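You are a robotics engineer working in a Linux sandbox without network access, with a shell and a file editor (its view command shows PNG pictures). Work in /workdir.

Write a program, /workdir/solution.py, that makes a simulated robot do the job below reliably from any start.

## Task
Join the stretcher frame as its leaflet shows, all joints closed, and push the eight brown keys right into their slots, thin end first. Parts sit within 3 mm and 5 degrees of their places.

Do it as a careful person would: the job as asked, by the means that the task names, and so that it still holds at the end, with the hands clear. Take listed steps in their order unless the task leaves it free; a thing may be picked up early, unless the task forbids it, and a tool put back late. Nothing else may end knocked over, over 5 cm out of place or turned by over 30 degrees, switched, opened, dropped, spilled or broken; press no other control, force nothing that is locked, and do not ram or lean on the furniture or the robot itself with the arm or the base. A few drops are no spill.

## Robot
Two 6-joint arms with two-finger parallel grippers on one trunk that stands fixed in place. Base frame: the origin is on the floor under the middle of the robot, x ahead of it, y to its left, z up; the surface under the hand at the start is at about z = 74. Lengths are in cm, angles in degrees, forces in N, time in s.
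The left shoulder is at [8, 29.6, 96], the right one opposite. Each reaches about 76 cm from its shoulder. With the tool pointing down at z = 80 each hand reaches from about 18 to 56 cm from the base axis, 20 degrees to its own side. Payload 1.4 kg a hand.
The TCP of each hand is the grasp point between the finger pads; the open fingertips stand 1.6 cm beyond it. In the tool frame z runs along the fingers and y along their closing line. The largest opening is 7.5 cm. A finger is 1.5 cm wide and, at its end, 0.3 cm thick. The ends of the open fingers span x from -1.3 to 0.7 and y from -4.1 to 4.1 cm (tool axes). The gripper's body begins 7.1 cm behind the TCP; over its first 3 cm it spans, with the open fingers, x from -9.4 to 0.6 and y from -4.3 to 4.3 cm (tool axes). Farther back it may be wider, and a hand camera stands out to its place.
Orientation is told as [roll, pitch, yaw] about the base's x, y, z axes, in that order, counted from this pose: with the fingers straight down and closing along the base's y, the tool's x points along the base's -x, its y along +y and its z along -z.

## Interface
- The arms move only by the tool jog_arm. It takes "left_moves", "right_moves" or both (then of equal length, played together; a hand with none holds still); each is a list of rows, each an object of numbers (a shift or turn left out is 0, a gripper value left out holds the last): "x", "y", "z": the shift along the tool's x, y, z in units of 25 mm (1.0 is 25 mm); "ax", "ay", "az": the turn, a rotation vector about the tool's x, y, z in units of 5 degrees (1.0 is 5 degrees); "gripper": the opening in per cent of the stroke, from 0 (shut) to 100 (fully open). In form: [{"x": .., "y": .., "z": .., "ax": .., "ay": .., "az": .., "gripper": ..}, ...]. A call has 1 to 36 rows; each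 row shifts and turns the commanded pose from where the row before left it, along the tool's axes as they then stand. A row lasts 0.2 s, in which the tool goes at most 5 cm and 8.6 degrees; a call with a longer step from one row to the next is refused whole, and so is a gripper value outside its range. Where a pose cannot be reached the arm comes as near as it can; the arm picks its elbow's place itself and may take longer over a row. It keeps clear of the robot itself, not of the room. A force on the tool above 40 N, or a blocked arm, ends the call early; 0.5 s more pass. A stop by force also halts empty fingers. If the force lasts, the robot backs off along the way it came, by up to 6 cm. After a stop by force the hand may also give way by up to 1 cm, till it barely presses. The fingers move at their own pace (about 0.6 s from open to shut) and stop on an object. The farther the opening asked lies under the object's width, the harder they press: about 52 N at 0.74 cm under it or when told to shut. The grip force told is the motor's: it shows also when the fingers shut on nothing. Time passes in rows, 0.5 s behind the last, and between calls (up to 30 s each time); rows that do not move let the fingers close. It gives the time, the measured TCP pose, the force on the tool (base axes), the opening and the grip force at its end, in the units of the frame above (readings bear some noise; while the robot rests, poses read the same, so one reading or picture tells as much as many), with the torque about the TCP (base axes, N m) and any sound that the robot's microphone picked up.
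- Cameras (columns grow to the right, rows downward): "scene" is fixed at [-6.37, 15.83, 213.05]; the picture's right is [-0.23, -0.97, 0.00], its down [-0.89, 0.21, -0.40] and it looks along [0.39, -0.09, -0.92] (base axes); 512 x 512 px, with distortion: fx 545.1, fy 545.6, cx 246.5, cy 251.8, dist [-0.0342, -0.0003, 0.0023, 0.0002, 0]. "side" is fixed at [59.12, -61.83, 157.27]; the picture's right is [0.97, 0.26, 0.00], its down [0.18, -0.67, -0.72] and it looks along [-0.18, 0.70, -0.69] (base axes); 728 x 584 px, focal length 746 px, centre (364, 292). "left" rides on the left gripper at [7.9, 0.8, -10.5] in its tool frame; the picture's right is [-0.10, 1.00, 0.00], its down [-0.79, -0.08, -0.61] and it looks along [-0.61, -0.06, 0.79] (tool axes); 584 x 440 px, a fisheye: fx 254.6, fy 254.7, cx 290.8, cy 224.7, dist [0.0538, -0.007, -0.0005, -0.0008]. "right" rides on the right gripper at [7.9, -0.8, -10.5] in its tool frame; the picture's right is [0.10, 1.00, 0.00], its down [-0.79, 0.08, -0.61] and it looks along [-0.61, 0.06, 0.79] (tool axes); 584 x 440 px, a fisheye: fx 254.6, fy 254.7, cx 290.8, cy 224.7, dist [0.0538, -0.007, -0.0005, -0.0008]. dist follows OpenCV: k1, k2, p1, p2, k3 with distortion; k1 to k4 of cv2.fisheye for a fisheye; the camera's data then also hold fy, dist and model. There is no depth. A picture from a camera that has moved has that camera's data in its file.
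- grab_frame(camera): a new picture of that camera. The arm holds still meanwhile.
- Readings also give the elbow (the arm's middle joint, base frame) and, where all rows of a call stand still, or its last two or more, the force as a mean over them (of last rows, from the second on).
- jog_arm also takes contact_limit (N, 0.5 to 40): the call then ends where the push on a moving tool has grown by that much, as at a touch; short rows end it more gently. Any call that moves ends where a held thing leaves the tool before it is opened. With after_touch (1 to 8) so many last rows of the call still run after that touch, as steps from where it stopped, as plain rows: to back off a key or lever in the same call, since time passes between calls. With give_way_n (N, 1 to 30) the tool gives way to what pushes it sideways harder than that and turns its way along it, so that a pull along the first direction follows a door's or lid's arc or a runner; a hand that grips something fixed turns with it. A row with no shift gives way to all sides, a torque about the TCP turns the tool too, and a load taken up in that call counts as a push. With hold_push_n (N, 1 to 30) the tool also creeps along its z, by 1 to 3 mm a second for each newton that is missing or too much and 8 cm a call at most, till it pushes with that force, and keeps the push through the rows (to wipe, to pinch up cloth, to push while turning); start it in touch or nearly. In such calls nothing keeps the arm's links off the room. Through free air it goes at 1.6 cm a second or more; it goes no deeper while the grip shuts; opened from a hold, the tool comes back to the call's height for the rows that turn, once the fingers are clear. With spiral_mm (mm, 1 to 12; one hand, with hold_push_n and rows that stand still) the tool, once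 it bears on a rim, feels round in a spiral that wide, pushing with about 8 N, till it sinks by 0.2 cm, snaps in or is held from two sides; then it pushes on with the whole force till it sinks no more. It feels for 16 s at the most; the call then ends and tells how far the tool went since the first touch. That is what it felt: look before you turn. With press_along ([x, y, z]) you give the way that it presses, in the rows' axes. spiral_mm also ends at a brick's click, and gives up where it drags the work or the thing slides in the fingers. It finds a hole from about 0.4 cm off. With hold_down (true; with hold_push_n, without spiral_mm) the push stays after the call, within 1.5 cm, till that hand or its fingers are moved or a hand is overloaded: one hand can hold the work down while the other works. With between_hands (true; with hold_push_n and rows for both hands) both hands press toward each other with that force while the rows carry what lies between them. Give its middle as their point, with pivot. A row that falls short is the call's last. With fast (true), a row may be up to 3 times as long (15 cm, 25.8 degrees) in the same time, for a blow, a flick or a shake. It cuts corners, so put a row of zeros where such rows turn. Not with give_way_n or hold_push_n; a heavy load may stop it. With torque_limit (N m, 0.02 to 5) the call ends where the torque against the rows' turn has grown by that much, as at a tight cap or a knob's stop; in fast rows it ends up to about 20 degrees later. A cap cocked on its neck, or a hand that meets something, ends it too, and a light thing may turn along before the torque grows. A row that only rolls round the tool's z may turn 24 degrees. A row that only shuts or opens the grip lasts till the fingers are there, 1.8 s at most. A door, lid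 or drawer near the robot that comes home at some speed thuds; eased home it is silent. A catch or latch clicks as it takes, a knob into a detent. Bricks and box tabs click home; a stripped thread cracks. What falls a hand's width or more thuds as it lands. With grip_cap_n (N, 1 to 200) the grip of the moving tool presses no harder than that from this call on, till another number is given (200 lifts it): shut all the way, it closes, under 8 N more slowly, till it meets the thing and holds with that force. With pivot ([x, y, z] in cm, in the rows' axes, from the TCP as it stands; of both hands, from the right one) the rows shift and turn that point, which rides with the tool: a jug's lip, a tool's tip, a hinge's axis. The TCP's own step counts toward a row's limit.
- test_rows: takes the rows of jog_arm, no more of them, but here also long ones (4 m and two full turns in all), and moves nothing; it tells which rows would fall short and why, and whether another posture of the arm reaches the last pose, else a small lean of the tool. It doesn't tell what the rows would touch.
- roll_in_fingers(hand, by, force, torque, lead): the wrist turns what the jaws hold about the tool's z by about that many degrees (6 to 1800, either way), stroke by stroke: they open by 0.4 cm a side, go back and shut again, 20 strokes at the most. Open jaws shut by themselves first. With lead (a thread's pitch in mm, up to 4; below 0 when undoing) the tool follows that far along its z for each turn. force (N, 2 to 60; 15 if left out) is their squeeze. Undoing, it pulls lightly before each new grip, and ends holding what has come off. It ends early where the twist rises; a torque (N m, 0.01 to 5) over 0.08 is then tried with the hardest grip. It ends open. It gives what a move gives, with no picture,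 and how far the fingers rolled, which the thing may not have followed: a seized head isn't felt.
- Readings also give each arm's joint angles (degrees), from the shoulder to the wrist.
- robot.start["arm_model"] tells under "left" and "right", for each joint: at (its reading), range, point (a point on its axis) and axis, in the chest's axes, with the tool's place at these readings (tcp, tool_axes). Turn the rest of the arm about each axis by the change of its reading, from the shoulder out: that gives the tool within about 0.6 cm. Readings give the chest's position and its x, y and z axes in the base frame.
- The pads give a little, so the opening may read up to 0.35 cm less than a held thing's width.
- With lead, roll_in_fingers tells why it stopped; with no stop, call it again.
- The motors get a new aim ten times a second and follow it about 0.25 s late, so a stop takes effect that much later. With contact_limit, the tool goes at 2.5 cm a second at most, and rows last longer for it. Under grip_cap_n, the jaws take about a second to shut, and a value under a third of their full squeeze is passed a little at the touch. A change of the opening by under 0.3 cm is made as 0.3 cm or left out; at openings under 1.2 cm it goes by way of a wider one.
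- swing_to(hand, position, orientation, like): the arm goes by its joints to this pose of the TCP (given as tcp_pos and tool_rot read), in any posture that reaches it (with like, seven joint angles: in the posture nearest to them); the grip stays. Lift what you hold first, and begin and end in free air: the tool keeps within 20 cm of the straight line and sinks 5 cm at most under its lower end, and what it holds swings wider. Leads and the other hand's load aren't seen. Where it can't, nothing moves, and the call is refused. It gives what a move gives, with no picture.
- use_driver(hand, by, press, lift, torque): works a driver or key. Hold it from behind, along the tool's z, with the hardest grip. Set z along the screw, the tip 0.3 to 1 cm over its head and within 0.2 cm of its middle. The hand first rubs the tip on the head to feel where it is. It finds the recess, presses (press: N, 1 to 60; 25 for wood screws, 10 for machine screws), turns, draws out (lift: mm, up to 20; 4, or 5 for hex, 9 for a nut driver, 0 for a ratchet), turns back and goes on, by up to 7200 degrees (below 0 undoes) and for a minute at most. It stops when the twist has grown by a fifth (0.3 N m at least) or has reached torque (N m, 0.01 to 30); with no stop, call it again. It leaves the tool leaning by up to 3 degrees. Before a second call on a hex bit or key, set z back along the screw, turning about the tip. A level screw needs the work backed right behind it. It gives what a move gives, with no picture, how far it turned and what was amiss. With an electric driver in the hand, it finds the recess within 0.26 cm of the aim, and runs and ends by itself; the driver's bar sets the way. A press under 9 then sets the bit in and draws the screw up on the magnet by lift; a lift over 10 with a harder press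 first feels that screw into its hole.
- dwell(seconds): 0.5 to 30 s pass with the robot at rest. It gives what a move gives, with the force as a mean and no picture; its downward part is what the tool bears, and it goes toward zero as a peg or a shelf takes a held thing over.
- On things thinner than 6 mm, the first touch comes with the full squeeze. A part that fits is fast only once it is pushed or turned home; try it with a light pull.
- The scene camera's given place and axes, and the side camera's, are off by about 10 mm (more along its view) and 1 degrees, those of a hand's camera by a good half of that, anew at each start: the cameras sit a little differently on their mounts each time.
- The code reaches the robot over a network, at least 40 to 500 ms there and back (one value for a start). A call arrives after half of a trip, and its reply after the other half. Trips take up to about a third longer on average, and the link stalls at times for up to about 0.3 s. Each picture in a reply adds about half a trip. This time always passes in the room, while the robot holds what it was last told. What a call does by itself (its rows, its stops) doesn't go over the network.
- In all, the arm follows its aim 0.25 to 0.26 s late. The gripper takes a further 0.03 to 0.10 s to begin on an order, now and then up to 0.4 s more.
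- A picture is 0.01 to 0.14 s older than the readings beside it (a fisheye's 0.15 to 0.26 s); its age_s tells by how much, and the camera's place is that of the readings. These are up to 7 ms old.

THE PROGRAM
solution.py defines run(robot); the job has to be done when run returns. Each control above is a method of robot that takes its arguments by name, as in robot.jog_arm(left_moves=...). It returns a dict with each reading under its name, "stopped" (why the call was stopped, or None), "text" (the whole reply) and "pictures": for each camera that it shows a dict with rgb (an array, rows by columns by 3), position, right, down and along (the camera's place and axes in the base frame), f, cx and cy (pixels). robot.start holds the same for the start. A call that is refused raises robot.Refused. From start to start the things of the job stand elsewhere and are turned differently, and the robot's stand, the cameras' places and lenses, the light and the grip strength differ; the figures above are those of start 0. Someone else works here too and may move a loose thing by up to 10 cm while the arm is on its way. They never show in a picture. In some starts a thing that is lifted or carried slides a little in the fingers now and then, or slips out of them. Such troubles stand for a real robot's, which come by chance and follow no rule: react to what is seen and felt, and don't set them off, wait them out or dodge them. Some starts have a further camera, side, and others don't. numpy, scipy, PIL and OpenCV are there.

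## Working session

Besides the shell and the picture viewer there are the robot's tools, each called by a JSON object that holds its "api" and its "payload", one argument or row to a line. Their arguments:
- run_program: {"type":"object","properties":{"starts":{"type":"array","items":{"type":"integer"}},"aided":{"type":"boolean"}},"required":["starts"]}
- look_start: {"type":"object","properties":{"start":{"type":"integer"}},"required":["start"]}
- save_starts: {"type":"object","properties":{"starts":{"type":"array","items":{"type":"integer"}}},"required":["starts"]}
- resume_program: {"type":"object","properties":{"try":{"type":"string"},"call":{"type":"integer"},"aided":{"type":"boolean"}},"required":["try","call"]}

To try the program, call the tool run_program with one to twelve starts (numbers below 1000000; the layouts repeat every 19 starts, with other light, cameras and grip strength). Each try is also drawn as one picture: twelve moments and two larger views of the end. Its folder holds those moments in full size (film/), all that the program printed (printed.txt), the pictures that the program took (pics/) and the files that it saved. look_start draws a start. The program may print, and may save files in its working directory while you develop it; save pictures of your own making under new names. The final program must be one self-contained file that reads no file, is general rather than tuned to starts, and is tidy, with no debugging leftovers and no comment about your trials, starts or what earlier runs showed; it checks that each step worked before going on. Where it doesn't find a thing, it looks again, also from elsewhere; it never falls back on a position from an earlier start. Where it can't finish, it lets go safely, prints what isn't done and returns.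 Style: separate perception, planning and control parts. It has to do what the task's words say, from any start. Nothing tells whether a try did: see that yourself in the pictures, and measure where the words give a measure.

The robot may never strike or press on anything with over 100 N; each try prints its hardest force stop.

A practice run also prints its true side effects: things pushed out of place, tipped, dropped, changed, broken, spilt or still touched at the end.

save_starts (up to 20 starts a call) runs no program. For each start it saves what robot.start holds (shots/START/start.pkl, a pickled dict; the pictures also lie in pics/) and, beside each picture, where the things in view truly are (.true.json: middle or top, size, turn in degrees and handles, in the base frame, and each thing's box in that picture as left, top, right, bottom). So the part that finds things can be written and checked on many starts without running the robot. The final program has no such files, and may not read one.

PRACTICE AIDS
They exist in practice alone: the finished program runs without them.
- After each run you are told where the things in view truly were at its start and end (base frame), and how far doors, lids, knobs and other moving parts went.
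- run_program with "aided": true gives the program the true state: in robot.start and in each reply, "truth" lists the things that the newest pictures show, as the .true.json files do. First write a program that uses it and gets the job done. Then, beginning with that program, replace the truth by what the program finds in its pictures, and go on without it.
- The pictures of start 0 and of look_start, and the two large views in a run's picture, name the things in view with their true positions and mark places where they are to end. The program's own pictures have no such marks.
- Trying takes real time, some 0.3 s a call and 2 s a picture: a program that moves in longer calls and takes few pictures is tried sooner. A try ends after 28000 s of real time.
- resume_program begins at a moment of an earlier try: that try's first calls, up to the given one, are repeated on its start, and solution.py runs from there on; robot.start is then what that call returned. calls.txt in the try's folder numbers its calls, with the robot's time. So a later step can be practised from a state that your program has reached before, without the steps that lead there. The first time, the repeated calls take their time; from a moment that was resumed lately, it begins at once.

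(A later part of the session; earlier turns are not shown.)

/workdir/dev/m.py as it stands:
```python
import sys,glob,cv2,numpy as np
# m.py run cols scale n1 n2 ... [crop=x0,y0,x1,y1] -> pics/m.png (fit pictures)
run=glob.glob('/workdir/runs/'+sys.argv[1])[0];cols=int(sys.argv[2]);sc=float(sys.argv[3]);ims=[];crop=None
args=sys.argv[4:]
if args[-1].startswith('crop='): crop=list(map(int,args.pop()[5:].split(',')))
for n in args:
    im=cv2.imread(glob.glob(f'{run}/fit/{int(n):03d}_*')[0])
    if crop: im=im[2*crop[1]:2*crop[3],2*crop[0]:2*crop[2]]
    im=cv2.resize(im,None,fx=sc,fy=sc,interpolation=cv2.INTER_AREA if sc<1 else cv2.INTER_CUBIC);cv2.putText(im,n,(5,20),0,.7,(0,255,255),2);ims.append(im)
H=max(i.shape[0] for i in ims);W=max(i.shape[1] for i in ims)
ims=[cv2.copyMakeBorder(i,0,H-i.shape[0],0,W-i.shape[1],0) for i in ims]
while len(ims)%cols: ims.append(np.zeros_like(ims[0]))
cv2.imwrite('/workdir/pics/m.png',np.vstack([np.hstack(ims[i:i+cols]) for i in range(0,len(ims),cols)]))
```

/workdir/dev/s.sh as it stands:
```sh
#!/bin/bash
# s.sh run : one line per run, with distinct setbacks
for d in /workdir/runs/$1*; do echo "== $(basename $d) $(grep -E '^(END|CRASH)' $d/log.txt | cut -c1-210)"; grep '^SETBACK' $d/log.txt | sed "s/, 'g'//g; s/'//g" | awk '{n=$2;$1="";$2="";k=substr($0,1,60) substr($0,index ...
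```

{"api": "run_program", "payload": {
  "starts": [62,63,70,81,89,100,108,82],
  "aided": true
}}

```text
start 62: the program ran to its end; ended at 1837 s after 1035 calls; force stops 0; side effects: none; picture: runs/038_start62/film.png
truly, at the start (base frame, cm): stamped stretcher bar middle [69.1, -4.3, 75.7], turned 99.0 degrees; long stretcher bar middle [30.4, -2.4, 75.7], turned 88.0 degrees; short stretcher bar middle [54.7, 20.3, 75.7], turned 92.0 degrees; short stretcher bar middle [44.7, 30.9, 75.7], turned 92.0 degrees; cross brace middle [52.6, 3.3, 75.7], turned 142.0 degrees; canvas key middle [40.7, -23.6, 75.9], turned -156.0 degrees; canvas key middle [44.0, -30.9, 75.9], turned -156.0 degrees; canvas key middle [45.5, -21.5, 75.9], turned -156.0 degrees; canvas key middle [48.7, -28.8, 75.9], turned -156.0 degrees; canvas key middle [50.2, -19.4, 75.9], turned -156.0 degrees; canvas key middle [53.5, -26.7, 75.9], turned -156.0 degrees; canvas key middle [55.0, -17.3, 75.9], turned -156.0 degrees; canvas key middle [58.2, -24.6, 75.9], turned -156.0 degrees; key rest middle [49.7, -24.5, 74.8], turned -66.0 degrees; dipper cup middle [34.0, 41.5, 75.7], turned 90.0 degrees; dipper cup middle [42.0, 41.5, 75.7], turned 90.0 degrees
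truly, at the end (base frame, cm): stamped stretcher bar middle [52.0, 15.0, 75.7], turned -88.0 degrees; long stretcher bar middle [35.1, 14.3, 75.7], turned 92.0 degrees; short stretcher bar middle [42.8, 33.0, 75.7], turned -88.0 degrees; short stretcher bar middle [44.4, -3.7, 75.7], turned 92.0 degrees; cross brace middle [43.6, 14.6, 75.7], turned 92.0 degrees; canvas key middle [36.3, 27.6, 75.7], turned 92.0 degrees; canvas key middle [46.1, 31.5, 75.7], turned 2.0 degrees; canvas key middle [37.4, 1.2, 75.7], turned 92.0 degrees; canvas key middle [39.7, 31.2, 75.7], turned 2.0 degrees; canvas key middle [50.9, 1.7, 75.7], turned -87.0 degrees; canvas key middle [41.1, -2.2, 75.7], turned -178.0 degrees; canvas key middle [49.7, 28.1, 75.7], turned -88.0 degrees; canvas key middle [47.5, -1.9, 75.7], turned -177.0 degrees; head rail middle [34.0, 53.5, 74.6], turned -90.0 degrees; dipper cup middle [34.0, 41.5, 75.7], turned 90.0 degrees; star knob middle [41.5, 50.0, 74.7], turned 90.0 degrees

start 63: the program ran to its end; ended at 1644 s after 1004 calls; force stops 0; side effects: none; picture: runs/038_start63/film.png
truly, at the start (base frame, cm): stamped stretcher bar middle [66.9, 24.5, 75.7], turned 98.0 degrees; long stretcher bar middle [33.9, 18.3, 75.7], turned 89.0 degrees; short stretcher bar middle [53.2, 30.2, 75.7], turned -28.0 degrees; short stretcher bar middle [37.5, 44.5, 75.7], turned 76.0 degrees; cross brace middle [45.4, 11.0, 75.7], turned -52.0 degrees; canvas key middle [35.9, -13.0, 75.9], turned -159.0 degrees; canvas key middle [38.7, -20.5, 75.9], turned -159.0 degrees; canvas key middle [40.8, -11.2, 75.9], turned -159.0 degrees; canvas key middle [43.6, -18.7, 75.9], turned -159.0 degrees; canvas key middle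 [45.6, -9.3, 75.9], turned -159.0 degrees; canvas key middle [48.4, -16.8, 75.9], turned -159.0 degrees; canvas key middle [50.5, -7.5, 75.9], turned -159.0 degrees; canvas key middle [53.3, -15.0, 75.9], turned -159.0 degrees; green small tube middle [49.4, -40.4, 75.4], turned -90.0 degrees; paint box middle [48.8, -47.0, 75.3], turned -90.0 degrees; yellow small tube middle [49.4, -53.6, 75.4], turned 90.0 degrees
truly, at the end (base frame, cm): stamped stretcher bar middle [51.6, 26.8, 75.7], turned -89.0 degrees; long stretcher bar middle [34.7, 26.5, 75.7], turned 91.0 degrees; short stretcher bar middle [42.9, 45.0, 75.7], turned -89.0 degrees; short stretcher bar middle [43.4, 8.2, 75.7], turned 91.0 degrees; cross brace middle [43.2, 26.6, 75.7], turned -89.0 degrees; canvas key middle [36.2, 39.7, 75.7], turned 91.0 degrees; canvas key middle [46.1, 43.4, 75.7], turned 1.0 degrees; canvas key middle [36.6, 13.3, 75.7], turned 90.0 degrees; canvas key middle [39.8, 43.3, 75.7], turned 1.0 degrees; canvas key middle [50.0, 13.5, 75.7], turned -89.0 degrees; canvas key middle [40.2, 9.9, 75.7], turned 180.0 degrees; canvas key middle [49.7, 39.9, 75.7], turned -90.0 degrees; canvas key middle [46.6, 10.0, 75.7], turned -180.0 degrees; dipper cup middle [34.0, 56.5, 75.7], turned 90.0 degrees; head rail middle [34.0, 68.5, 74.6], turned -90.0 degrees; dipper cup middle [42.0, 56.5, 75.7], turned 90.0 degrees

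start 70: the program ran to its end; ended at 2719 s after 1680 calls; force stops 0; side effects: none; picture: runs/038_start70/film.png
truly, at the start (base frame, cm): stamped stretcher bar middle [67.3, -15.2, 75.7], turned 90.0 degrees; long stretcher bar middle [35.2, -0.3, 75.7], turned 90.0 degrees; short stretcher bar middle [50.1, 33.5, 75.7], turned -10.0 degrees; short stretcher bar middle [45.3, -0.6, 75.7], turned 30.0 degrees; cross brace middle [63.2, 32.3, 75.7], turned 8.0 degrees; canvas key middle [44.4, -23.0, 75.9], turned 176.0 degrees; canvas key middle [43.9, -31.0, 75.9], turned 176.0 degrees; canvas key middle [49.6, -23.4, 75.9], turned 176.0 degrees; canvas key middle [49.1, -31.4, 75.9], turned 176.0 degrees; canvas key middle [54.8, -23.8, 75.9], turned 176.0 degrees; canvas key middle [54.2, -31.8, 75.9], turned 176.0 degrees; canvas key middle [60.0, -24.1, 75.9], turned 176.0 degrees; canvas key middle [59.4, -32.1, 75.9], turned 176.0 degrees; key rest middle [51.9, -28.0, 74.8], turned -94.0 degrees; green small tube middle [54.4, -50.4, 75.4], turned -90.0 degrees; black small tube middle [59.6, -50.4, 75.4], turned -90.0 degrees
truly, at the end (base frame, cm): stamped stretcher bar middle [63.6, 3.5, 75.7], turned -93.0 degrees; long stretcher bar middle [46.7, 4.3, 75.7], turned 87.0 degrees; short stretcher bar middle [56.2, 22.3, 75.7], turned -93.0 degrees; short stretcher bar middle [54.1, -14.5, 75.7], turned 87.0 degrees; cross brace middle [55.2, 3.9, 75.7], turned 87.0 degrees; canvas key middle [47.9, -9.0, 75.7], turned 86.0 degrees; canvas key middle [51.0, -12.6, 75.7], turned 177.0 degrees; canvas key middle [62.3, 16.8, 75.7], turned -94.0 degrees; canvas key middle [57.3, -12.8, 75.7], turned 178.0 degrees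; canvas key middle [61.0, -9.5, 75.7], turned -94.0 degrees; canvas key middle [59.3, 20.3, 75.7], turned -8.0 degrees; canvas key middle [49.3, 17.4, 75.7], turned 87.0 degrees; canvas key middle [53.0, 20.7, 75.7], turned -5.0 degrees; dipper cup middle [39.0, 46.5, 75.7], turned 90.0 degrees; head rail middle [39.0, 58.5, 74.6], turned -90.0 degrees; star knob middle [46.5, 55.0, 74.7], turned 90.0 degrees
Not done: a joint is not closed.

start 81: the program ran to its end; ended at 1844 s after 1062 calls; force stops 0; side effects: none; picture: runs/038_start81/film.png
truly, at the start (base frame, cm): stamped stretcher bar middle [69.1, -4.3, 75.7], turned 99.0 degrees; long stretcher bar middle [30.4, -2.4, 75.7], turned 88.0 degrees; short stretcher bar middle [54.7, 20.3, 75.7], turned 92.0 degrees; short stretcher bar middle [44.7, 30.9, 75.7], turned 92.0 degrees; cross brace middle [52.6, 3.3, 75.7], turned 142.0 degrees; canvas key middle [40.7, -23.6, 75.9], turned -156.0 degrees; canvas key middle [44.0, -30.9, 75.9], turned -156.0 degrees; canvas key middle [45.5, -21.5, 75.9], turned -156.0 degrees; canvas key middle [48.7, -28.8, 75.9], turned -156.0 degrees; canvas key middle [50.2, -19.4, 75.9], turned -156.0 degrees; canvas key middle [53.5, -26.7, 75.9], turned -156.0 degrees; canvas key middle [55.0, -17.3, 75.9], turned -156.0 degrees; canvas key middle [58.2, -24.6, 75.9], turned -156.0 degrees; key rest middle [49.7, -24.5, 74.8], turned -66.0 degrees; dipper cup middle [34.0, 41.5, 75.7], turned 90.0 degrees; green small tube middle [49.4, -55.4, 75.4], turned -90.0 degrees
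truly, at the end (base frame, cm): stamped stretcher bar middle [50.9, 13.5, 75.7], turned -90.0 degrees; long stretcher bar middle [34.0, 13.6, 75.7], turned 90.0 degrees; short stretcher bar middle [42.6, 32.0, 75.7], turned -90.0 degrees; short stretcher bar middle [42.4, -4.8, 75.7], turned 90.0 degrees; cross brace middle [42.5, 13.6, 75.7], turned -90.0 degrees; canvas key middle [35.8, 26.8, 75.7], turned 89.0 degrees; canvas key middle [45.8, 30.3, 75.7], turned 0.0 degrees; canvas key middle [35.7, 0.4, 75.7], turned 91.0 degrees; canvas key middle [39.3, -3.1, 75.7], turned 176.0 degrees; canvas key middle [49.1, 0.3, 75.7], turned -90.0 degrees; canvas key middle [39.4, 30.2, 75.7], turned 1.0 degrees; canvas key middle [49.3, 26.7, 75.7], turned -90.0 degrees; canvas key middle [45.6, -3.1, 75.7], turned -179.0 degrees; head rail middle [34.0, 53.5, 74.6], turned -90.0 degrees; dipper cup middle [34.0, 41.5, 75.7], turned 90.0 degrees; star knob middle [41.5, 50.0, 74.7], turned 90.0 degrees

start 89: the program ran to its end; ended at 1812 s after 1108 calls; force stops 0; side effects: none; picture: runs/038_start89/film.png
truly, at the start (base frame, cm): stamped stretcher bar middle [67.3, -15.2, 75.7], turned 90.0 degrees; long stretcher bar middle [35.2, -0.3, 75.7], turned 90.0 degrees; short stretcher bar middle [50.1, 33.5, 75.7], turned -10.0 degrees; short stretcher bar middle [45.3, -0.6, 75.7], turned 30.0 degrees; cross brace middle [63.2, 32.3, 75.7], turned 8.0 degrees; canvas key middle [44.4, -23.0, 75.9], turned 176.0 degrees; canvas key middle [43.9, -31.0, 75.9], turned 176.0 degrees; canvas key middle [49.6, -23.4, 75.9], turned 176.0 degrees; canvas key middle [49.1, -31.4, 75.9], turned 176.0 degrees; canvas key middle [54.8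, -23.8, 75.9], turned 176.0 degrees; canvas key middle [54.2, -31.8, 75.9], turned 176.0 degrees; canvas key middle [60.0, -24.1, 75.9], turned 176.0 degrees; canvas key middle [59.4, -32.1, 75.9], turned 176.0 degrees; key rest middle [51.9, -28.0, 74.8], turned -94.0 degrees; green small tube middle [54.4, -50.4, 75.4], turned -90.0 degrees; black small tube middle [59.6, -50.4, 75.4], turned -90.0 degrees
truly, at the end (base frame, cm): stamped stretcher bar middle [55.8, 9.0, 75.7], turned -87.0 degrees; long stretcher bar middle [39.0, 8.4, 75.7], turned 93.0 degrees; short stretcher bar middle [46.6, 27.1, 75.7], turned -88.0 degrees; short stretcher bar middle [48.2, -9.7, 75.7], turned 92.0 degrees; cross brace middle [47.4, 8.7, 75.7], turned 92.0 degrees; canvas key middle [41.3, -4.7, 75.7], turned 92.0 degrees; canvas key middle [45.0, -8.0, 75.7], turned -179.0 degrees; canvas key middle [53.5, 22.2, 75.7], turned -88.0 degrees; canvas key middle [51.3, -7.7, 75.7], turned -178.0 degrees; canvas key middle [54.6, -4.2, 75.7], turned -88.0 degrees; canvas key middle [43.5, 25.2, 75.7], turned 4.0 degrees; canvas key middle [40.2, 21.7, 75.7], turned 96.0 degrees; canvas key middle [49.8, 25.5, 75.7], turned 2.0 degrees; dipper cup middle [39.0, 46.5, 75.7], turned 90.0 degrees; head rail middle [39.0, 58.5, 74.6], turned -90.0 degrees; star knob middle [46.5, 55.0, 74.7], turned 90.0 degrees

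start 100: the program ran to its end; ended at 1709 s after 1064 calls; force stops 0; side effects: none; picture: runs/038_start100/film.png
truly, at the start (base frame, cm): stamped stretcher bar middle [69.1, -4.3, 75.7], turned 99.0 degrees; long stretcher bar middle [30.4, -2.4, 75.7], turned 88.0 degrees; short stretcher bar middle [54.7, 20.3, 75.7], turned 92.0 degrees; short stretcher bar middle [44.7, 30.9, 75.7], turned 92.0 degrees; cross brace middle [52.6, 3.3, 75.7], turned 142.0 degrees; canvas key middle [40.7, -23.6, 75.9], turned -156.0 degrees; canvas key middle [44.0, -30.9, 75.9], turned -156.0 degrees; canvas key middle [45.5, -21.5, 75.9], turned -156.0 degrees; canvas key middle [48.7, -28.8, 75.9], turned -156.0 degrees; canvas key middle [50.2, -19.4, 75.9], turned -156.0 degrees; canvas key middle [53.5, -26.7, 75.9], turned -156.0 degrees; canvas key middle [55.0, -17.3, 75.9], turned -156.0 degrees; canvas key middle [58.2, -24.6, 75.9], turned -156.0 degrees; green small tube middle [49.4, -55.4, 75.4], turned -90.0 degrees; paint box middle [48.8, -62.0, 75.3], turned -90.0 degrees; yellow small tube middle [49.4, -68.6, 75.4], turned 90.0 degrees
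truly, at the end (base frame, cm): stamped stretcher bar middle [51.2, 9.8, 75.7], turned -88.0 degrees; long stretcher bar middle [34.4, 9.2, 75.7], turned 92.0 degrees; short stretcher bar middle [42.2, 27.9, 75.7], turned -88.0 degrees; short stretcher bar middle [43.5, -8.9, 75.7], turned 92.0 degrees; cross brace middle [42.8, 9.5, 75.7], turned 92.0 degrees; canvas key middle [35.6, 22.5, 75.7], turned 91.0 degrees; canvas key middle [45.4, 26.3, 75.7], turned 2.0 degrees; canvas key middle [36.6, -3.9, 75.7], turned 92.0 degrees; canvas key middle [40.2, -7.3, 75.7], turned -179.0 degrees; canvas key middle [50.0, -3.4, 75.7], turned -88.0 degrees; canvas key middle [46.6, -7.0, 75.7], turned -178.0 degrees; canvas key middle [49.1, 23.0, 75.7], turned -88.0 degrees; canvas key middle [39.1, 26.1, 75.7], turned 3.0 degrees; head rail middle [34.0, 53.5, 74.6], turned -90.0 degrees; dipper cup middle [34.0, 41.5, 75.7], turned 90.0 degrees; star knob middle [41.5, 50.0, 74.7], turned 90.0 degrees

start 108: the program ran to its end; ended at 1634 s after 950 calls; force stops 0; side effects: none; picture: runs/038_start108/film.png
truly, at the start (base frame, cm): stamped stretcher bar middle [67.3, -15.2, 75.7], turned 90.0 degrees; long stretcher bar middle [35.2, -0.3, 75.7], turned 90.0 degrees; short stretcher bar middle [50.1, 33.5, 75.7], turned -10.0 degrees; short stretcher bar middle [45.3, -0.6, 75.7], turned 30.0 degrees; cross brace middle [63.2, 32.3, 75.7], turned 9.0 degrees; canvas key middle [44.5, -23.0, 75.9], turned 176.0 degrees; canvas key middle [43.9, -31.0, 75.9], turned 176.0 degrees; canvas key middle [49.6, -23.4, 75.9], turned 176.0 degrees; canvas key middle [49.1, -31.4, 75.9], turned 176.0 degrees; canvas key middle [54.8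, -23.8, 75.9], turned 176.0 degrees; canvas key middle [54.3, -31.7, 75.9], turned 176.0 degrees; canvas key middle [60.0, -24.1, 75.9], turned 176.0 degrees; canvas key middle [59.4, -32.1, 75.9], turned 176.0 degrees; key rest middle [51.9, -28.0, 74.8], turned -94.0 degrees; green small tube middle [54.4, -50.4, 75.4], turned -90.0 degrees; black small tube middle [59.6, -50.4, 75.4], turned -90.0 degrees
truly, at the end (base frame, cm): stamped stretcher bar middle [57.9, 3.0, 75.7], turned -88.0 degrees; long stretcher bar middle [41.0, 2.4, 75.7], turned 92.0 degrees; short stretcher bar middle [48.8, 21.1, 75.7], turned -88.0 degrees; short stretcher bar middle [50.2, -15.7, 75.7], turned 92.0 degrees; cross brace middle [49.5, 2.7, 75.7], turned 92.0 degrees; canvas key middle [43.2, -10.7, 75.7], turned 93.0 degrees; canvas key middle [46.9, -14.1, 75.7], turned -179.0 degrees; canvas key middle [55.7, 16.1, 75.7], turned -88.0 degrees; canvas key middle [53.3, -13.8, 75.7], turned -176.0 degrees; canvas key middle [56.6, -10.3, 75.7], turned -88.0 degrees; canvas key middle [45.7, 19.3, 75.7], turned 3.0 degrees; canvas key middle [42.3, 15.7, 75.7], turned 92.0 degrees; canvas key middle [52.0, 19.5, 75.7], turned 2.0 degrees; dipper cup middle [39.0, 46.5, 75.7], turned 90.0 degrees; head rail middle [39.0, 58.5, 74.6], turned -90.0 degrees; star knob middle [46.5, 55.0, 74.7], turned 90.0 degrees

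start 82: the program ran to its end; ended at 2015 s after 1107 calls; force stops 0; side effects: none; picture: runs/038_start82/film.png
truly, at the start (base frame, cm): stamped stretcher bar middle [66.9, 24.5, 75.7], turned 98.0 degrees; long stretcher bar middle [33.9, 18.3, 75.7], turned 89.0 degrees; short stretcher bar middle [53.2, 30.2, 75.7], turned -28.0 degrees; short stretcher bar middle [37.5, 44.5, 75.7], turned 76.0 degrees; cross brace middle [45.4, 10.9, 75.7], turned -52.0 degrees; canvas key middle [35.9, -13.0, 75.9], turned -159.0 degrees; canvas key middle [38.7, -20.5, 75.9], turned -159.0 degrees; canvas key middle [40.8, -11.2, 75.9], turned -159.0 degrees; canvas key middle [43.6, -18.7, 75.9], turned -159.0 degrees; canvas key middle [45.6, -9.4, 75.9], turned -159.0 degrees; canvas key middle [48.4, -16.8, 75.9], turned -159.0 degrees; canvas key middle [50.5, -7.5, 75.9], turned -159.0 degrees; canvas key middle [53.3, -15.0, 75.9], turned -159.0 degrees; green small tube middle [49.4, -40.4, 75.4], turned -90.0 degrees; paint box middle [48.8, -47.0, 75.3], turned -90.0 degrees; yellow small tube middle [49.4, -53.6, 75.4], turned 90.0 degrees
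truly, at the end (base frame, cm): stamped stretcher bar middle [51.2, 26.8, 75.7], turned -85.0 degrees; long stretcher bar middle [34.4, 25.4, 75.7], turned 95.0 degrees; short stretcher bar middle [41.1, 44.4, 75.7], turned -85.0 degrees; short stretcher bar middle [44.5, 7.8, 75.7], turned 95.0 degrees; cross brace middle [42.8, 26.1, 75.7], turned 95.0 degrees; canvas key middle [34.9, 38.6, 75.7], turned 95.0 degrees; canvas key middle [44.5, 43.0, 75.7], turned 4.0 degrees; canvas key middle [37.3, 12.4, 75.7], turned 95.0 degrees; canvas key middle [38.1, 42.4, 75.7], turned 6.0 degrees; canvas key middle [50.7, 13.5, 75.7], turned -85.0 degrees; canvas key middle [41.2, 9.2, 75.7], turned -175.0 degrees; canvas key middle [48.3, 39.8, 75.7], turned -85.0 degrees; canvas key middle [47.5, 9.8, 75.7], turned -174.0 degrees; dipper cup middle [34.0, 56.5, 75.7], turned 90.0 degrees; head rail middle [34.0, 68.5, 74.6], turned -90.0 degrees; dipper cup middle [42.0, 56.5, 75.7], turned 90.0 degrees
```

```bash
cd /workdir; dev/s.sh 038; grep -H "^TRUE" runs/038*/log.txt; cat dev/f.sh; grep "^STEP" runs/038_start70/log.txt | cut -c1-170 | sed -n '14,80p'
```

```text
== 038_start100 END 1063 s4[-0.05  0.08  0.33] s5[-0.07 -0.    0.27] b3[-0.05  0.05  0.37] L1[-0.08  0.12  0.24] keys 2.39 2.55 2.38 2.40 2.40 2.40 2.41 2.43 1528s cpu 124
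== 038_start108 END 949 s4[-0.01  0.08  0.08] s5[0.03 0.06 0.1 ] b3[0.01 0.05 0.2 ] L1[0.01 0.16 0.03] keys 2.38 2.53 2.42 2.31 2.40 2.41 2.41 2.40 1450s cpu 108
== 038_start62 END 1034 s4[0.   0.02 0.02] s5[ 0.06  0.07 -0.08] b3[ 0.03  0.04 -0.08] L1[ 0.06  0.16 -0.01] keys 2.31 2.38 2.40 2.40 2.41 2.41 2.41 2.41 1565s cpu 120
== 038_start63 END 1003 s4[-0.04  0.01  0.06] s5[-0.03  0.05  0.06] b3[-0.04 -0.    0.06] L1[-0.05  0.15  0.02] keys 2.36 2.44 2.41 2.36 2.41 2.41 2.40 2.42 1545s cpu 127
   1x @ 449:  stopped in row 7 (left hand): the held thing left the tool[<genexpr>, key_up, bring, carry, move, play, send]
   1x @ 521:  the part has moved [<genexpr>, key_up, bring, take, hover][<genexpr>, key_up, bring, take, hover]
== 038_start70 END 1679 s4[-0.15  0.1   0.76] s5[-0.11  0.1   0.7 ] b3[-0.14  0.06  0.71] L2[ 0.45  0.2  -0.05] keys 2.05 2.37 2.39 2.29 2.40 2.40 2.31 2.37 2429s cpu 196
   2x @ 99 338:  the fingers are blocked [<genexpr>, join, bring, take, des[<genexpr>, join, bring, take, descend]
   6x @ 185 224 247 277:  stopped in row 6 (left hand): the force on the tool change[<genexpr>, join, bring, take, descend, steer, nudge, play, send]
   8x @ 194 216 232 239:  stopped in row 5 (left hand): the force on the tool change[<genexpr>, join, bring, take, descend, steer, nudge, play, send]
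   6x @ 202 210 255 301:  stopped in row 7 (left hand): the force on the tool change[<genexpr>, join, bring, take, descend, steer, nudge, play, send]
   1x @ 368:  the bar lies on another face [<genexpr>, join, bring, take[<genexpr>, join, bring, take, feel_side]
   1x @ 884:  stopped in row 9 (right hand): the held thing left the too[<genexpr>, key_up, bring, <lambda>, enter, follow_slot, wiggle, play, send]
== 038_start81 END 1061 s3[-0.04  0.05  0.11] s5[0.   0.03 0.12] b4[0.   0.03 0.05] L2[-0.02  0.12 -0.05] keys 2.37 2.50 2.37 2.40 2.40 2.41 2.41 2.41 1580s cpu 129
   1x @ 128:  the part has moved [<genexpr>, join, bring, bring, take, h[<genexpr>, join, bring, bring, take, hover]
== 038_start82 END 1106 s4[ 0.07 -0.   -0.37] s5[ 0.04  0.07 -0.24] b3[ 0.02  0.04 -0.13] L1[0.1  0.1  0.05] keys 2.33 2.43 2.39 2.42 2.41 2.42 2.40 2.41 1727s cpu 124
== 038_start89 END 1107 s4[ 0.03  0.04 -0.05] s5[ 0.03  0.   -0.22] b3[ 0.03  0.05 -0.29] L2[0.05 0.05 0.1 ] keys 2.48 2.40 2.42 2.30 2.40 2.41 2.31 2.41 1654s cpu 133
   1x @ 870:  the key has shifted in the fingers [<genexpr>, key_up, ent[<genexpr>, key_up, enter, seek]
   1x @ 967:  the part has moved [<genexpr>, key_up, bring, take, hover][<genexpr>, key_up, bring, take, hover]
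runs/038_start100/log.txt:TRUE gap 0.01 rack -0.01
runs/038_start108/log.txt:TRUE gap 0.11 rack 0.04
runs/038_start62/log.txt:TRUE gap 0.11 rack 0.04
runs/038_start63/log.txt:TRUE gap 0.10 rack -0.07
runs/038_start70/log.txt:TRUE gap 0.12 rack -0.16
runs/038_start81/log.txt:TRUE gap 0.10 rack 0.01
runs/038_start82/log.txt:TRUE gap 0.06 rack 0.16
runs/038_start89/log.txt:TRUE gap 0.01 rack 0.13
#!/bin/bash
# f.sh run from to : compact log between call numbers
awk -v a=$2 -v b=${3:-99999} '{n=0} /^STEP|^SETBACK/{n=$2} /^    look/{n=$2} /^      #/{n=substr($1,2)} n{cur=n+0} cur>=a&&cur<=b' /workdir/runs/$1/log.txt | sed 's/ r0:[0-9/!]*//; s/ S \[\([0-9. -]*\) 7[0-9.]*|[^ ]* [^ ]* / S[\1 /; s/ t=[0-9.]* p=/ /; s/ g=[0-9.]* $//; s/ [a-zA-Z][0-9]*:[0-9/]*!\( \|$\)/ /g; s/ [a-zA-Z][0-9]*:[0-9/]*!\( \|$\)/ /g; s/^ *//; s/, /,/g' | cut -c1-${W:-190}
STEP 31 t=86.8 S1(68.4,-14.8,-90)f1.5 L2(36.2,-0.1,-90)f3.0 b3(64.2,32.7,99)f0.0 s4(46.3,-0.3,-60)f2.1 s5(51.0,33.9,-100)f0.2
STEP 33 t=93.8 S1(68.4,-14.8,-90)f1.5 L2(36.2,-0.1,-90)f3.0 b3(64.2,32.7,99)f0.0 s4(46.3,-0.3,-60)f2.1 s5(51.0,33.9,-100)f1.2
STEP 35 t=100.3 S1(68.3,-14.8,-90)f1.5 L2(36.1,-0.1,-90)f3.0 b3(64.1,32.8,99)f0.0 s4(46.2,-0.3,-60)f2.1 s5(50.9,33.9,-100)f1.2
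STEP 53 t=128.0 S1(68.3,-14.8,-90)f2.3 L2(34.7,4.0,-90)f3.0 b3(64.1,32.8,99)f0.0 s4(46.2,-0.3,-60)f2.9 s5(50.9,33.9,-100)f1.2
STEP 75 t=167.9 S1(57.3,10.4,-180)f2.5 L2(34.7,4.0,-90)f8.0 b3(64.1,32.8,99)f0.0 s4(46.2,-0.3,-60)f3.1 s5(51.0,33.9,-100)f1.6
STEP 92 t=203.3 S1(56.9,16.3,90)f2.5 L2(34.7,4.0,-90)f8.0 b3(64.2,32.8,99)f0.0 s4(46.3,-0.3,-60)f3.1 s5(51.0,33.9,-100)f1.6
STEP 101 t=220.1 S1(56.9,16.3,90)f2.4 L2(34.7,4.1,-90)f8.0 b3(64.2,32.8,99)f0.0 s4(46.3,-0.3,-60)f3.1 s5(51.0,33.9,-100)f1.6
STEP 124 t=246.4 S1(57.0,3.7,90)f2.4 L2(34.7,4.1,-90)f8.0 b3(64.2,32.8,99)f0.0 s4(46.3,-0.3,-60)f5.5 s5(51.0,33.9,-100)f1.6
STEP 147 t=284.0 s4[-0.91  2.72 -0.11] L2[-0.32  5.5  -0.36] keys 
STEP 180 t=324.3 s4[ 0.03  0.61 -0.36] L2[ 0.63  6.59 -3.55] keys 
STEP 187 t=341.4 s4[-0.02  0.63 -0.37] L2[ 0.55  6.63 -3.57] keys 
STEP 196 t=351.3 s4[ 0.    0.66 -0.42] L2[ 0.62  6.66 -3.61] keys 
STEP 204 t=361.3 s4[-0.01  0.68 -0.45] L2[ 0.6   6.69 -3.69] keys 
STEP 212 t=371.1 s4[ 0.01  0.65 -0.45] L2[ 0.67  6.57 -3.73] keys 
STEP 218 t=379.6 s4[ 0.01  0.7  -0.49] L2[ 0.64  6.71 -3.72] keys 
STEP 226 t=394.2 s4[ 0.01  0.71 -0.51] L2[ 0.64  6.71 -3.76] keys 
STEP 234 t=409.0 s4[ 0.01  0.7  -0.48] L2[ 0.65  6.72 -3.7 ] keys 
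STEP 241 t=417.4 s4[-0.01  0.68 -0.44] L2[ 0.6   6.69 -3.66] keys 
STEP 249 t=432.1 s4[-0.01  0.68 -0.44] L2[ 0.6   6.69 -3.65] keys 
STEP 257 t=447.2 s4[-0.    0.68 -0.45] L2[ 0.61  6.69 -3.66] keys 
STEP 266 t=462.4 s4[ 0.01  0.69 -0.47] L2[ 0.65  6.7  -3.7 ] keys 
STEP 273 t=476.1 s4[-0.01  0.67 -0.43] L2[ 0.59  6.69 -3.63] keys 
STEP 279 t=485.2 s4[ 0.    0.66 -0.42] L2[ 0.63  6.66 -3.62] keys 
STEP 288 t=495.2 s4[ 0.    0.66 -0.41] L2[ 0.61  6.67 -3.58] keys 
STEP 295 t=503.9 s4[-0.    0.68 -0.43] L2[ 0.61  6.69 -3.63] keys 
STEP 303 t=513.9 s4[-0.    0.7  -0.47] L2[ 0.62  6.71 -3.7 ] keys 
STEP 310 t=522.9 s4[ 0.02  0.68 -0.45] L2[ 0.67  6.69 -3.65] keys 
STEP 317 t=532.3 s4[ 0.01  0.69 -0.47] L2[ 0.65  6.71 -3.67] keys 
STEP 324 t=546.6 s4[ 0.    0.7  -0.48] L2[ 0.64  6.72 -3.71] keys 
STEP 331 t=561.3 s4[ 0.01  0.71 -0.51] L2[ 0.67  6.72 -3.74] keys 
STEP 340 t=575.9 s4[ 0.03  0.74 -0.57] L2[ 0.72  6.76 -3.82] keys 
STEP 342 t=580.6 s4[-0.04  0.65 -0.39] L2[ 0.66  6.71 -3.66] keys 
STEP 344 t=585.3 s4[-0.01  0.66 -0.42] L2[ 0.64  6.68 -3.61] keys 
STEP 346 t=591.3 s4[-0.01  0.65 -0.39] L2[ 0.63  6.67 -3.59] keys 
STEP 348 t=594.4 s4[-0.01  0.64 -0.33] L2[ 0.63  6.67 -3.61] keys 
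STEP 350 t=599.9 s4[-0.01  0.64 -0.32] L2[ 0.63  6.67 -3.59] keys 
STEP 352 t=604.3 s4[-0.01  0.64 -0.33] L2[ 0.63  6.67 -3.58] keys 
STEP 354 t=609.2 s4[-0.01  0.64 -0.33] L2[ 0.63  6.67 -3.58] keys 
STEP 357 t=618.9 s4[ 0.01  0.66 -0.36] L2[ 0.62  6.66 -3.55] keys 
STEP 359 t=624.0 s4[ 0.01  0.67 -0.37] L2[ 0.62  6.66 -3.56] keys 
STEP 361 t=629.7 s4[ 0.01  0.66 -0.36] L2[ 0.62  6.66 -3.55] keys 
STEP 372 t=647.3 s4[ 0.01  0.69 -0.41] L2[ 0.62  6.69 -3.63] keys 
STEP 374 t=653.1 s4[ 0.    0.67 -0.37] L2[ 0.61  6.66 -3.57] keys 
STEP 392 t=687.5 s4[ 0.04  0.67 -0.32] L2[ 0.61  6.67 -3.59] keys 
STEP 410 t=713.6 s4[ 0.08  0.68 -0.3 ] L2[ 0.61  6.66 -3.59] keys 
STEP 428 t=744.2 s4[-0.02  0.63 -0.32] s5[-0.04  2.81 -0.11] L2[ 0.59  6.63 -3.51] keys 
STEP 431 t=757.1 s4[-0.02  0.64 -0.35] s5[-0.03  2.81 -0.16] L2[ 0.6   6.63 -3.54] keys 
STEP 466 t=805.9 s4[-0.05  0.64 -0.11] s5[ 0.01 -0.19  0.04] L2[ 0.65  6.73 -3.36] keys 
STEP 486 t=836.2 s4[ 0.04  0.65 -0.39] s5[-0.    0.05  0.06] b3[-0.01  2.78  0.11] L2[ 0.64  6.67 -3.29] keys 
STEP 515 t=871.5 s4[ 0.1   0.96 -1.11] s5[ 0.12  0.2  -0.64] b3[ 0.03  0.03 -0.23] L2[ 0.79  6.92 -3.56] keys 
STEP 520 t=889.7 s4[ 0.14  1.   -1.08] s5[ 0.11  0.2  -0.55] b3[ 0.07  0.05 -0.18] L2[ 0.9   6.96 -3.66] keys 
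STEP 541 t=918.0 s4[ 0.03  0.01 -0.32] s5[ 0.14  0.23 -0.49] b3[ 0.03  0.14 -0.26] keys 
STEP 547 t=940.9 s4[ 0.04  0.04 -0.2 ] s5[ 0.03  0.26 -0.37] b3[-0.    0.16 -0.24] keys 
STEP 596 t=1005.6 s4[-0.04  0.01 -0.08] s5[-0.04  0.09 -0.08] b3[-0.14  0.08  0.37] L2[0.02 0.22 0.04] keys 
STEP 601 t=1021.0 s4[-0.08  0.05  0.28] s5[-0.    0.07  0.2 ] b3[-0.06  0.05  0.26] L2[-0.04  0.18  0.04] keys 
STEP 601 t=1021.0 s4[-0.08  0.05  0.28] s5[-0.    0.07  0.2 ] b3[-0.06  0.05  0.26] L2[-0.04  0.18  0.04] keys 
STEP 623 t=1053.2 s4[-0.08 -0.    0.35] s5[-0.04  0.09  0.34] b3[-0.04  0.01  0.43] L2[-0.18  0.14  0.09] keys 
STEP 660 t=1120.3 s4[-0.21  0.03  0.23] s5[-0.05  0.1   0.19] b3[-0.17  0.02  0.31] L2[-0.1   0.14  0.04] keys 1.59
STEP 675 t=1145.1 s4[-0.24  0.03  0.37] s5[-0.08  0.2   0.51] b3[-0.2   0.07  0.46] L2[-0.18  0.25  0.03] keys 2.37
STEP 713 t=1213.8 s4[-0.03  0.22  0.06] s5[0.14 0.18 0.41] b3[ 0.08  0.19 -0.14] L2[-0.07  0.25 -0.15] keys 2.38 1.90
STEP 725 t=1237.2 s4[-0.07  0.09  0.45] s5[0.13 0.27 0.76] b3[0.06 0.17 0.21] L2[-0.15  0.25  0.36] keys 2.38 2.37
STEP 764 t=1307.5 s4[-0.03  0.11 -0.06] s5[ 0.2   0.18 -0.16] b3[ 0.07  0.1  -0.32] L2[-0.05  0.24 -0.01] keys 2.38 2.37 1.55
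STEP 776 t=1330.7 s4[-0.02  0.13  0.11] s5[ 0.21  0.27 -0.  ] b3[0.06 0.16 0.23] L2[-0.04  0.33 -0.05] keys 2.38 2.37 2.40
STEP 796 t=1359.8 s4[-0.03  0.09  0.03] s5[ 0.21  0.22 -0.01] b3[0.06 0.12 0.21] L2[-0.05  0.27 -0.05] keys 2.38 2.37 2.40
STEP 840 t=1440.9 s4[-0.09  0.09  0.03] s5[ 0.06  0.11 -0.01] b3[-0.04  0.11 -0.03] L2[ 0.06  0.23 -0.08] keys 2.38 2.37 2.42 2.01
STEP 851 t=1463.0 s4[-0.16  0.07  0.01] s5[-0.04  0.05  0.11] b3[-0.1   0.08 -0.07] L2[-0.07  0.22 -0.29] keys 2.38 2.37 2.42 2.41
STEP 887 t=1529.2 s4[-0.07  0.15  0.24] s5[0.01 0.05 0.04] b3[0.04 0.13 0.33] L2[-0.06  0.26 -0.53] keys 2.38 2.38 2.40 2.42
```

```bash
cd /workdir && W=200 dev/f.sh 038_start70 92 101; echo ...; W=200 dev/f.sh 038_start70 147 197
```

```text
look 92 left 0.4s S1:146/146 L2:177/203 b3:125/127 s4:53/56 s5:125/137 
STEP 92 t=203.3 S1(56.9,16.3,90)f2.5 L2(34.7,4.0,-90)f8.0 b3(64.2,32.8,99)f0.0 s4(46.3,-0.3,-60)f3.1 s5(51.0,33.9,-100)f1.6
bring S1[56.91 16.32 75.70|-0.0 0.0 89.7]
take S1[56.91 16.32 75.70|-0.0 0.0 89.7] left hold(at4.6 flip0 p-24 sk-8)
#93 l n=29 [55.47,22.43,80.92] r=[-7.4,23.9,83.4] F=[2.3,0.2,-1.1] w=4.8
look 94 left 0.2s S1:214/258 L2:102/106 b3:36/37 s5:28/32 
#95 l n=3 [55.61,22.58,79.99] r=[-8.0,23.9,83.9] F=[-1.1,0.6,0.6] w=4.8
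#96 l n=1 [55.6,22.56,79.68] r=[-8.0,24.0,83.9] F=[-0.1,-0.2,0.7] w=4.8
#97 l n=8 [56.28,21.23,76.7] r=[-8.2,23.6,84.1] F=[-1.9,1.2,10.3] w=4.77
#98 l n=2 [56.43,21.15,76.58] r=[-8.1,23.4,84.1] F=[-0.9,3.9,16.9] w=4.77
#99 l n=2 [56.53,21.08,76.46] r=[-9.1,23.4,83.7] F=[2.6,1.0,21.6] w=4.74
SETBACK 99 the fingers are blocked ['<genexpr>','join','g','bring','g','take','descend']
#100 l n=7 [55.09,22.42,79.1] r=[-6.7,24.9,84.4] F=[2.2,-0.3,-1.4] w=4.8
look 101 left 0.3s S1:229/275 L2:99/108 b3:43/46 k8:4/9! 
STEP 101 t=220.1 S1(56.9,16.3,90)f2.4 L2(34.7,4.1,-90)f8.0 b3(64.2,32.8,99)f0.0 s4(46.3,-0.3,-60)f3.1 s5(51.0,33.9,-100)f1.6
bring S1[56.92 16.30 75.70|-0.0 0.0 89.7]
take S1[56.92 16.30 75.70|-0.0 0.0 89.7] left hold(at3.1 flip0 p-24 sk0)
...
look 147 right 0.5s S1:204/205 L2:142/191 b3:57/58 s4:185/186 
STEP 147 t=284.0 s4[-0.91  2.72 -0.11] L2[-0.32  5.5  -0.36] keys 
slide s4[45.95 -14.83 75.70|-0.0 0.0 0.2] right hold(at0.1 flip0 p0 sk0) c0.0
take s4[45.95 -14.83 75.70|-0.0 0.0 0.2] right hold(at0.1 flip0 p0 sk0)
#148 r n=1 [45.02,-14.76,81.12] r=[0.7,-2.1,2.1] F=[-0.3,-0.7,-0.5] w=4.77
look 149 right 0.5s S1:207/209 L2:159/208 b3:55/61 s4:181/184 
#150 r n=4 [44.96,-14.78,79.75] r=[0.5,-1.7,2.1] F=[-0.6,-0.9,0.2] w=4.77
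#151 r n=1 [44.84,-14.84,79.43] r=[0.5,-1.6,2.1] F=[-1.3,-0.3,0.3] w=4.77
#152 r n=1 [44.94,-14.84,79.5] r=[0.5,-1.7,2.0] F=[-2.4,-0.7,0.1] w=4.77
#153 r n=8 [44.98,-14.82,76.17] r=[0.5,-1.6,2.0] F=[-2.0,-1.2,0.1] w=4.77
#154 r n=2 [45.09,-14.81,76.14] r=[0.4,-1.8,2.0] F=[-1.9,0.1,0.1] w=3.15
look 155 right 0.4s S1:149/150 L2:135/182 b3:41/41 s4:159/161 
held s4 [46.08 -14.80 75.74|-0.2 -0.0 0.1] grip [0.11 0.01 0.51|180.0 -0.3 179.8] T[45.1,-15.1,75.8] 90.0 misfit [-0.86  2.58 -0.25] off -0.89 S[56.96 4.52 90.3]
line_up right 76.14
#156 r n=4 [45.05,-13.97,76.35] r=[0.5,-1.9,2.2] F=[-2.1,-0.5,-0.5] w=3.15
#157 r n=1 [45.16,-13.92,76.38] r=[0.4,-1.9,2.3] F=[-2.9,-0.7,-1.0] w=3.15
look 158 right 0.4s S1:156/157 L2:135/182 b3:45/48 s4:157/161 
held s4 [46.23 -13.98 75.98|-0.1 -0.2 0.2] grip [0.10 0.01 0.51|-180.0 -0.3 179.8] T[45.3,-14.3,76.0] 90.0 misfit [-0.04  2.43 -0.09] off -0.05 S[56.96 4.52 90.3]
#159 r n=4 [45.11,-13.91,76.05] r=[0.3,-1.6,2.3] F=[-1.5,-1.4,1.2] w=3.15
ease right
#160 r n=6 [45.12,-13.91,76.04] r=[0.3,-1.7,2.3] F=[0.2,-0.1,2.8] w=3.21
glide right 1.3000000000000003
#161 r n=3 [45.23,-13.94,76.06] r=[0.3,-1.4,2.3] F=[-3.4,-1.2,-0.2] w=3.21
#162 r n=3 [45.4,-13.94,76.06] r=[0.2,-1.3,2.2] F=[-1.3,-1.1,-0.5] w=3.21
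#163 r n=3 [45.67,-13.96,76.07] r=[0.3,-1.5,2.2] F=[-3.3,-0.7,0.3] w=3.21
#164 r n=5 [46.08,-14.07,76.08] r=[0.2,-1.1,2.2] F=[-2.0,0.2,0.4] w=3.21
#165 r n=3 [46.56,-14.0,76.08] r=[0.3,-1.3,2.1] F=[-2.2,-1.6,0.0] w=3.21
look 166 right 0.4s S1:166/166 L2:79/82 b3:38/39 s4:140/147 
held s4 [47.50 -13.83 75.70|-0.0 -0.0 -0.3] grip [0.10 0.04 0.50|-179.7 0.2 -179.6] T[46.5,-14.2,75.7] 90.0 misfit [ 0.15  1.38 -0.97] off -0.01 S[57.06 4.54 90.7]
glide right 0.5
#167 r n=5 [47.09,-14.04,76.08] r=[0.3,-1.3,2.1] F=[-2.0,-1.3,0.2] w=3.21
#168 r n=4 [47.51,-14.05,76.08] r=[0.1,-1.0,2.6] F=[-3.4,-0.6,0.2] w=3.21
look 169 right 0.3s S1:170/170 L2:29/29 b3:36/36 s4:138/149 
held s4 [48.41 -13.87 75.70|-0.0 0.0 0.2] grip [0.10 0.04 0.50|-179.5 0.5 -179.6] T[47.4,-14.2,75.7] 90.0 misfit [ 0.11  0.67 -0.81] off -0.02 S[57.17 4.57 91.0]
glide right 0.0
#170 r n=5 [48.06,-13.94,76.12] r=[0.0,-1.1,2.9] F=[-3.3,-1.4,-0.3] w=3.21
#171 r n=2 [48.35,-14.02,76.08] r=[0.1,-1.0,3.2] F=[-2.2,-0.9,-0.3] w=3.21
look 172 right 0.4s S1:167/167 L2:14/14 b3:34/34 s4:141/149 
held s4 [49.25 -13.83 75.70|-0.0 0.0 0.8] grip [0.10 0.04 0.50|-179.5 0.5 -179.6] T[48.3,-14.2,75.7] 91.0 misfit [ 0.2   0.64 -1.41] off -0.02 S[57.59 4.70 92.2]
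glide right 0.0
#173 r n=5 [48.85,-14.01,76.08] r=[0.1,-1.1,3.7] F=[-4.0,-1.9,0.8] w=3.21
#174 r n=2 [49.15,-13.97,76.09] r=[0.1,-1.2,4.1] F=[-3.8,-1.4,-1.2] w=3.21
look 175 right 0.3s S1:166/166 b3:36/36 s4:142/147 
held s4 [50.05 -13.80 75.70|-0.0 0.0 1.7] grip [0.10 0.04 0.51|-179.5 0.4 -179.6] T[49.1,-14.1,75.7] 92.0 misfit [ 0.23  0.65 -1.67] off -0.03 S[58.02 4.86 93.3]
#176 r n=1 [49.23,-13.93,76.15] r=[0.1,-1.4,4.2] F=[2.7,1.3,0.8] w=3.21
straighten right
#177 r n=2 [49.25,-14.17,76.14] r=[0.1,-1.5,5.7] F=[-1.3,-0.7,-0.5] w=3.21
#178 r n=2 [49.26,-14.12,76.17] r=[0.1,-1.5,5.7] F=[-1.5,0.1,-0.8] w=4.5
#179 r n=6 [49.29,-14.04,80.39] r=[0.1,-1.8,5.7] F=[-0.3,0.3,0.0] w=4.5
look 180 right 0.3s S1:208/209 L2:30/30 b3:55/56 s4:174/176 
STEP 180 t=324.3 s4[ 0.03  0.61 -0.36] L2[ 0.63  6.59 -3.55] keys 
bring s5[51.00 33.93 75.70|-0.0 -0.0 -100.4]
take s5[51.00 33.93 75.70|-0.0 -0.0 -100.4] left hold(at-0.1 flip1 p-12 sk0)
#181 r n=25 [16.31,-52.6,96.86] r=[-2.2,-1.5,1.7] F=[0.5,-1.7,-0.3] w=4.5
#182 l n=21 [49.58,32.44,81.3] r=[3.3,-10.8,75.3] F=[-0.6,0.0,1.2] w=4.77
look 183 left 0.2s S1:123/123 b3:144/151 
#184 l n=4 [49.75,32.38,79.27] r=[3.0,-10.9,75.6] F=[-0.4,-0.3,0.0] w=4.77
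#185 l n=8 [49.77,32.5,78.7] r=[3.0,-10.7,75.6] F=[-0.5,-0.3,3.4] w=4.77 g=0.1 EVENT ["stopped in row 6 (left hand): the force on the tool changed by as much as was asked; the commanded pose now lies 
SETBACK 185 stopped in row 6 (left hand): the force on the tool changed by as much as was asked; the commanded pose now lies on the row's line,as far along as the tool got ['<genexpr>','join','g','bri
#186 l n=3 [49.71,32.23,79.81] r=[3.1,-11.1,75.8] F=[0.0,0.2,-0.6] w=4.77
look 187 left 0.2s S1:114/115 b3:152/158 
STEP 187 t=341.4 s4[-0.02  0.63 -0.37] L2[ 0.55  6.63 -3.57] keys 
bring s5[50.99 33.93 75.70|-0.0 -0.0 -100.3]
take s5[50.99 33.93 75.70|-0.0 -0.0 -100.3] left hold(at4.9 flip1 p0 sk0)
#188 l n=4 [49.19,28.57,80.66] r=[2.4,0.0,76.8] F=[-1.8,-1.1,0.2] w=4.77
look 189 left 0.3s S1:216/216 L2:89/92 b3:112/117 
#190 l n=3 [48.86,28.27,79.41] r=[2.8,0.9,76.8] F=[-1.4,-1.0,0.5] w=4.77
#191 l n=1 [49.06,28.29,79.29] r=[2.6,1.3,76.5] F=[0.8,0.5,0.1] w=4.77
look 192 left 0.3s S1:234/234 L2:88/90 b3:102/106 
#193 l n=1 [48.99,28.51,79.27] r=[2.6,1.3,76.5] F=[0.2,-0.6,-0.1] w=4.77
#194 l n=7 [48.92,28.35,78.71] r=[2.5,2.2,76.4] F=[-0.1,0.3,4.0] w=4.77 g=0.1 EVENT ["stopped in row 5 (left hand): the force on the tool changed by as much as was asked; the commanded pose now lies o
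SETBACK 194 stopped in row 5 (left hand): the force on the tool changed by as much as was asked; the commanded pose now lies on the row's line,as far along as the tool got ['<genexpr>','join','g','bri
#195 l n=3 [49.05,28.51,79.91] r=[2.4,2.0,76.5] F=[2.6,0.1,-1.4] w=4.77
look 196 left 0.3s S1:226/226 L2:89/92 b3:106/108 
STEP 196 t=351.3 s4[ 0.    0.66 -0.42] L2[ 0.62  6.66 -3.61] keys 
bring s5[51.00 33.92 75.70|-0.0 -0.0 -100.4]
take s5[51.00 33.92 75.70|-0.0 -0.0 -100.4] left hold(at-1.6 flip1 p-12 sk-8)
#197 l n=5 [50.7,33.83,81.4] r=[10.7,-11.0,74.4] F=[1.0,0.5,0.2] w=4.77
```

```bash
cd /workdir && ls runs/038_start70/fit | tr '\n' ' ' | cut -c1-1400
```

```text
003_scene.jpg 005_right.jpg 007_right.jpg 009_right.jpg 012_left.jpg 014_left.jpg 016_left.jpg 019_left.jpg 022_right.jpg 024_right.jpg 027_left.jpg 029_left.jpg 031_left.jpg 033_left.jpg 035_scene.jpg 037_left.jpg 044_left.jpg 046_left.jpg 053_left.jpg 056_right.jpg 060_right.jpg 066_right.jpg 068_right.jpg 075_right.jpg 078_left.jpg 084_left.jpg 086_left.jpg 092_left.jpg 094_left.jpg 1000_right.jpg 1003_right.jpg 1007_right.jpg 1010_right.jpg 1013_right.jpg 1015_right.jpg 101_left.jpg 1025_right.jpg 1027_right.jpg 1030_right.jpg 1034_right.jpg 103_left.jpg 1042_right.jpg 1044_right.jpg 1051_right.jpg 1053_right.jpg 1056_left.jpg 1060_left.jpg 1063_left.jpg 1069_left.jpg 1071_left.jpg 1077_left.jpg 107_left.jpg 1080_left.jpg 1083_left.jpg 1087_left.jpg 1090_left.jpg 1093_left.jpg 1095_left.jpg 1105_left.jpg 1108_right.jpg 1110_right.jpg 1112_right.jpg 1118_right.jpg 1120_right.jpg 1126_right.jpg 1128_right.jpg 1131_left.jpg 1133_left.jpg 1135_left.jpg 1139_left.jpg 1141_left.jpg 1144_left.jpg 1147_left.jpg 1150_left.jpg 1154_left.jpg 1157_left.jpg 115_left.jpg 1160_left.jpg 1162_left.jpg 1172_left.jpg 1174_left.jpg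 1177_right.jpg 117_left.jpg 1180_left.jpg 1183_left.jpg 1192_left.jpg 1196_left.jpg 1200_left.jpg 1206_left.jpg 1209_left.jpg 1213_left.jpg 1215_left.jpg 1218_left.jpg 1225_left.jpg 1229_left.jpg 1231_left.jpg 1242_left.jpg 1246_left.jpg 1248_left.jpg 124_left.jpg 1
```

```bash
cd /workdir && grep -E "look (92|124|183|187|189|192|196|200|340|342|344|346|348|350|352|354|357|359|361|363|372|374) " runs/038_start70/log.txt | cut -c1-220; python3 dev/m.py 038_start70 3 0.45 92 183 189 196 346 361
```

```text
    look 92 left 0.4s r0:92/98 S1:146/146 L2:177/203 b3:125/127 s4:53/56 s5:125/137 k6:4/9! k8:4/9! k9:3/8!
    look 124 left 0.2s r0:92/98! S1:175/175 L2:254/273 b3:24/24! s4:226/226 s5:0/8! k6:4/9! k8:4/9! k9:3/8!
    look 183 left 0.2s r0:318/377! S1:123/123 L2:30/30! b3:144/151 s4:174/176! s5:4/189!
    look 187 left 0.2s r0:318/377! S1:114/115 L2:30/30! b3:152/158 s4:174/176! s5:0/190!
    look 189 left 0.3s r0:318/377! S1:216/216 L2:89/92 b3:112/117 s4:174/176! s5:3/173!
    look 192 left 0.3s r0:318/377! S1:234/234 L2:88/90 b3:102/106 s4:174/176! s5:2/163!
    look 196 left 0.3s r0:318/377! S1:226/226 L2:89/92 b3:106/108 s4:174/176! s5:0/164!
    look 340 left 0.5s r0:318/377! S1:227/232 L2:60/65 b3:107/109 s4:174/176! LOST s5
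    look 342 left 0.3s r0:16/17 S1:233/237 L2:60/65! b3:121/125 s4:39/40 LOST s5
    look 344 scene 0.5s r0:209/224 S1:157/194 L2:111/159 b3:71/75 s4:71/87 LOST s5
    look 346 left 0.3s r0:209/224! S1:119/135 L2:79/87 b3:168/169 s4:71/87! LOST s5
    look 348 left 0.3s r0:7/7 S1:184/227 L2:144/163 b3:168/169! s4:45/45 LOST s5
    look 350 left 0.2s r0:7/7! S1:181/183 L2:144/163! b3:115/117 s4:45/45! LOST s5
    look 352 scene 0.5s r0:210/224 S1:158/194 L2:113/159 b3:71/75 s4:71/87 LOST s5
    look 354 left 0.2s r0:210/224! S1:158/194! L2:113/159! b3:71/75! s4:71/87! LOST s5
    look 357 left 0.3s r0:270/273 S1:9/9 L2:210/241 b3:71/75! s4:137/164 LOST s5
    look 359 left 0.3s r0:270/273! S1:60/60 L2:81/97 b3:135/143 s4:137/164! LOST s5
    look 361 scene 0.5s r0:209/224 S1:155/194 L2:115/159 b3:71/75 s4:73/87 s5:60/76
    look 363 left 0.3s r0:209/224! S1:225/226 L2:185/185 b3:90/91 s4:73/87! s5:62/175!
    look 372 left 0.2s r0:209/224! S1:245/245 L2:193/193 b3:88/90 s4:73/87! s5R:167/168
    look 374 left 0.2s r0:209/224! S1:169/173 L2:214/236 b3:154/155 s4:73/87! s5R:137/141
```

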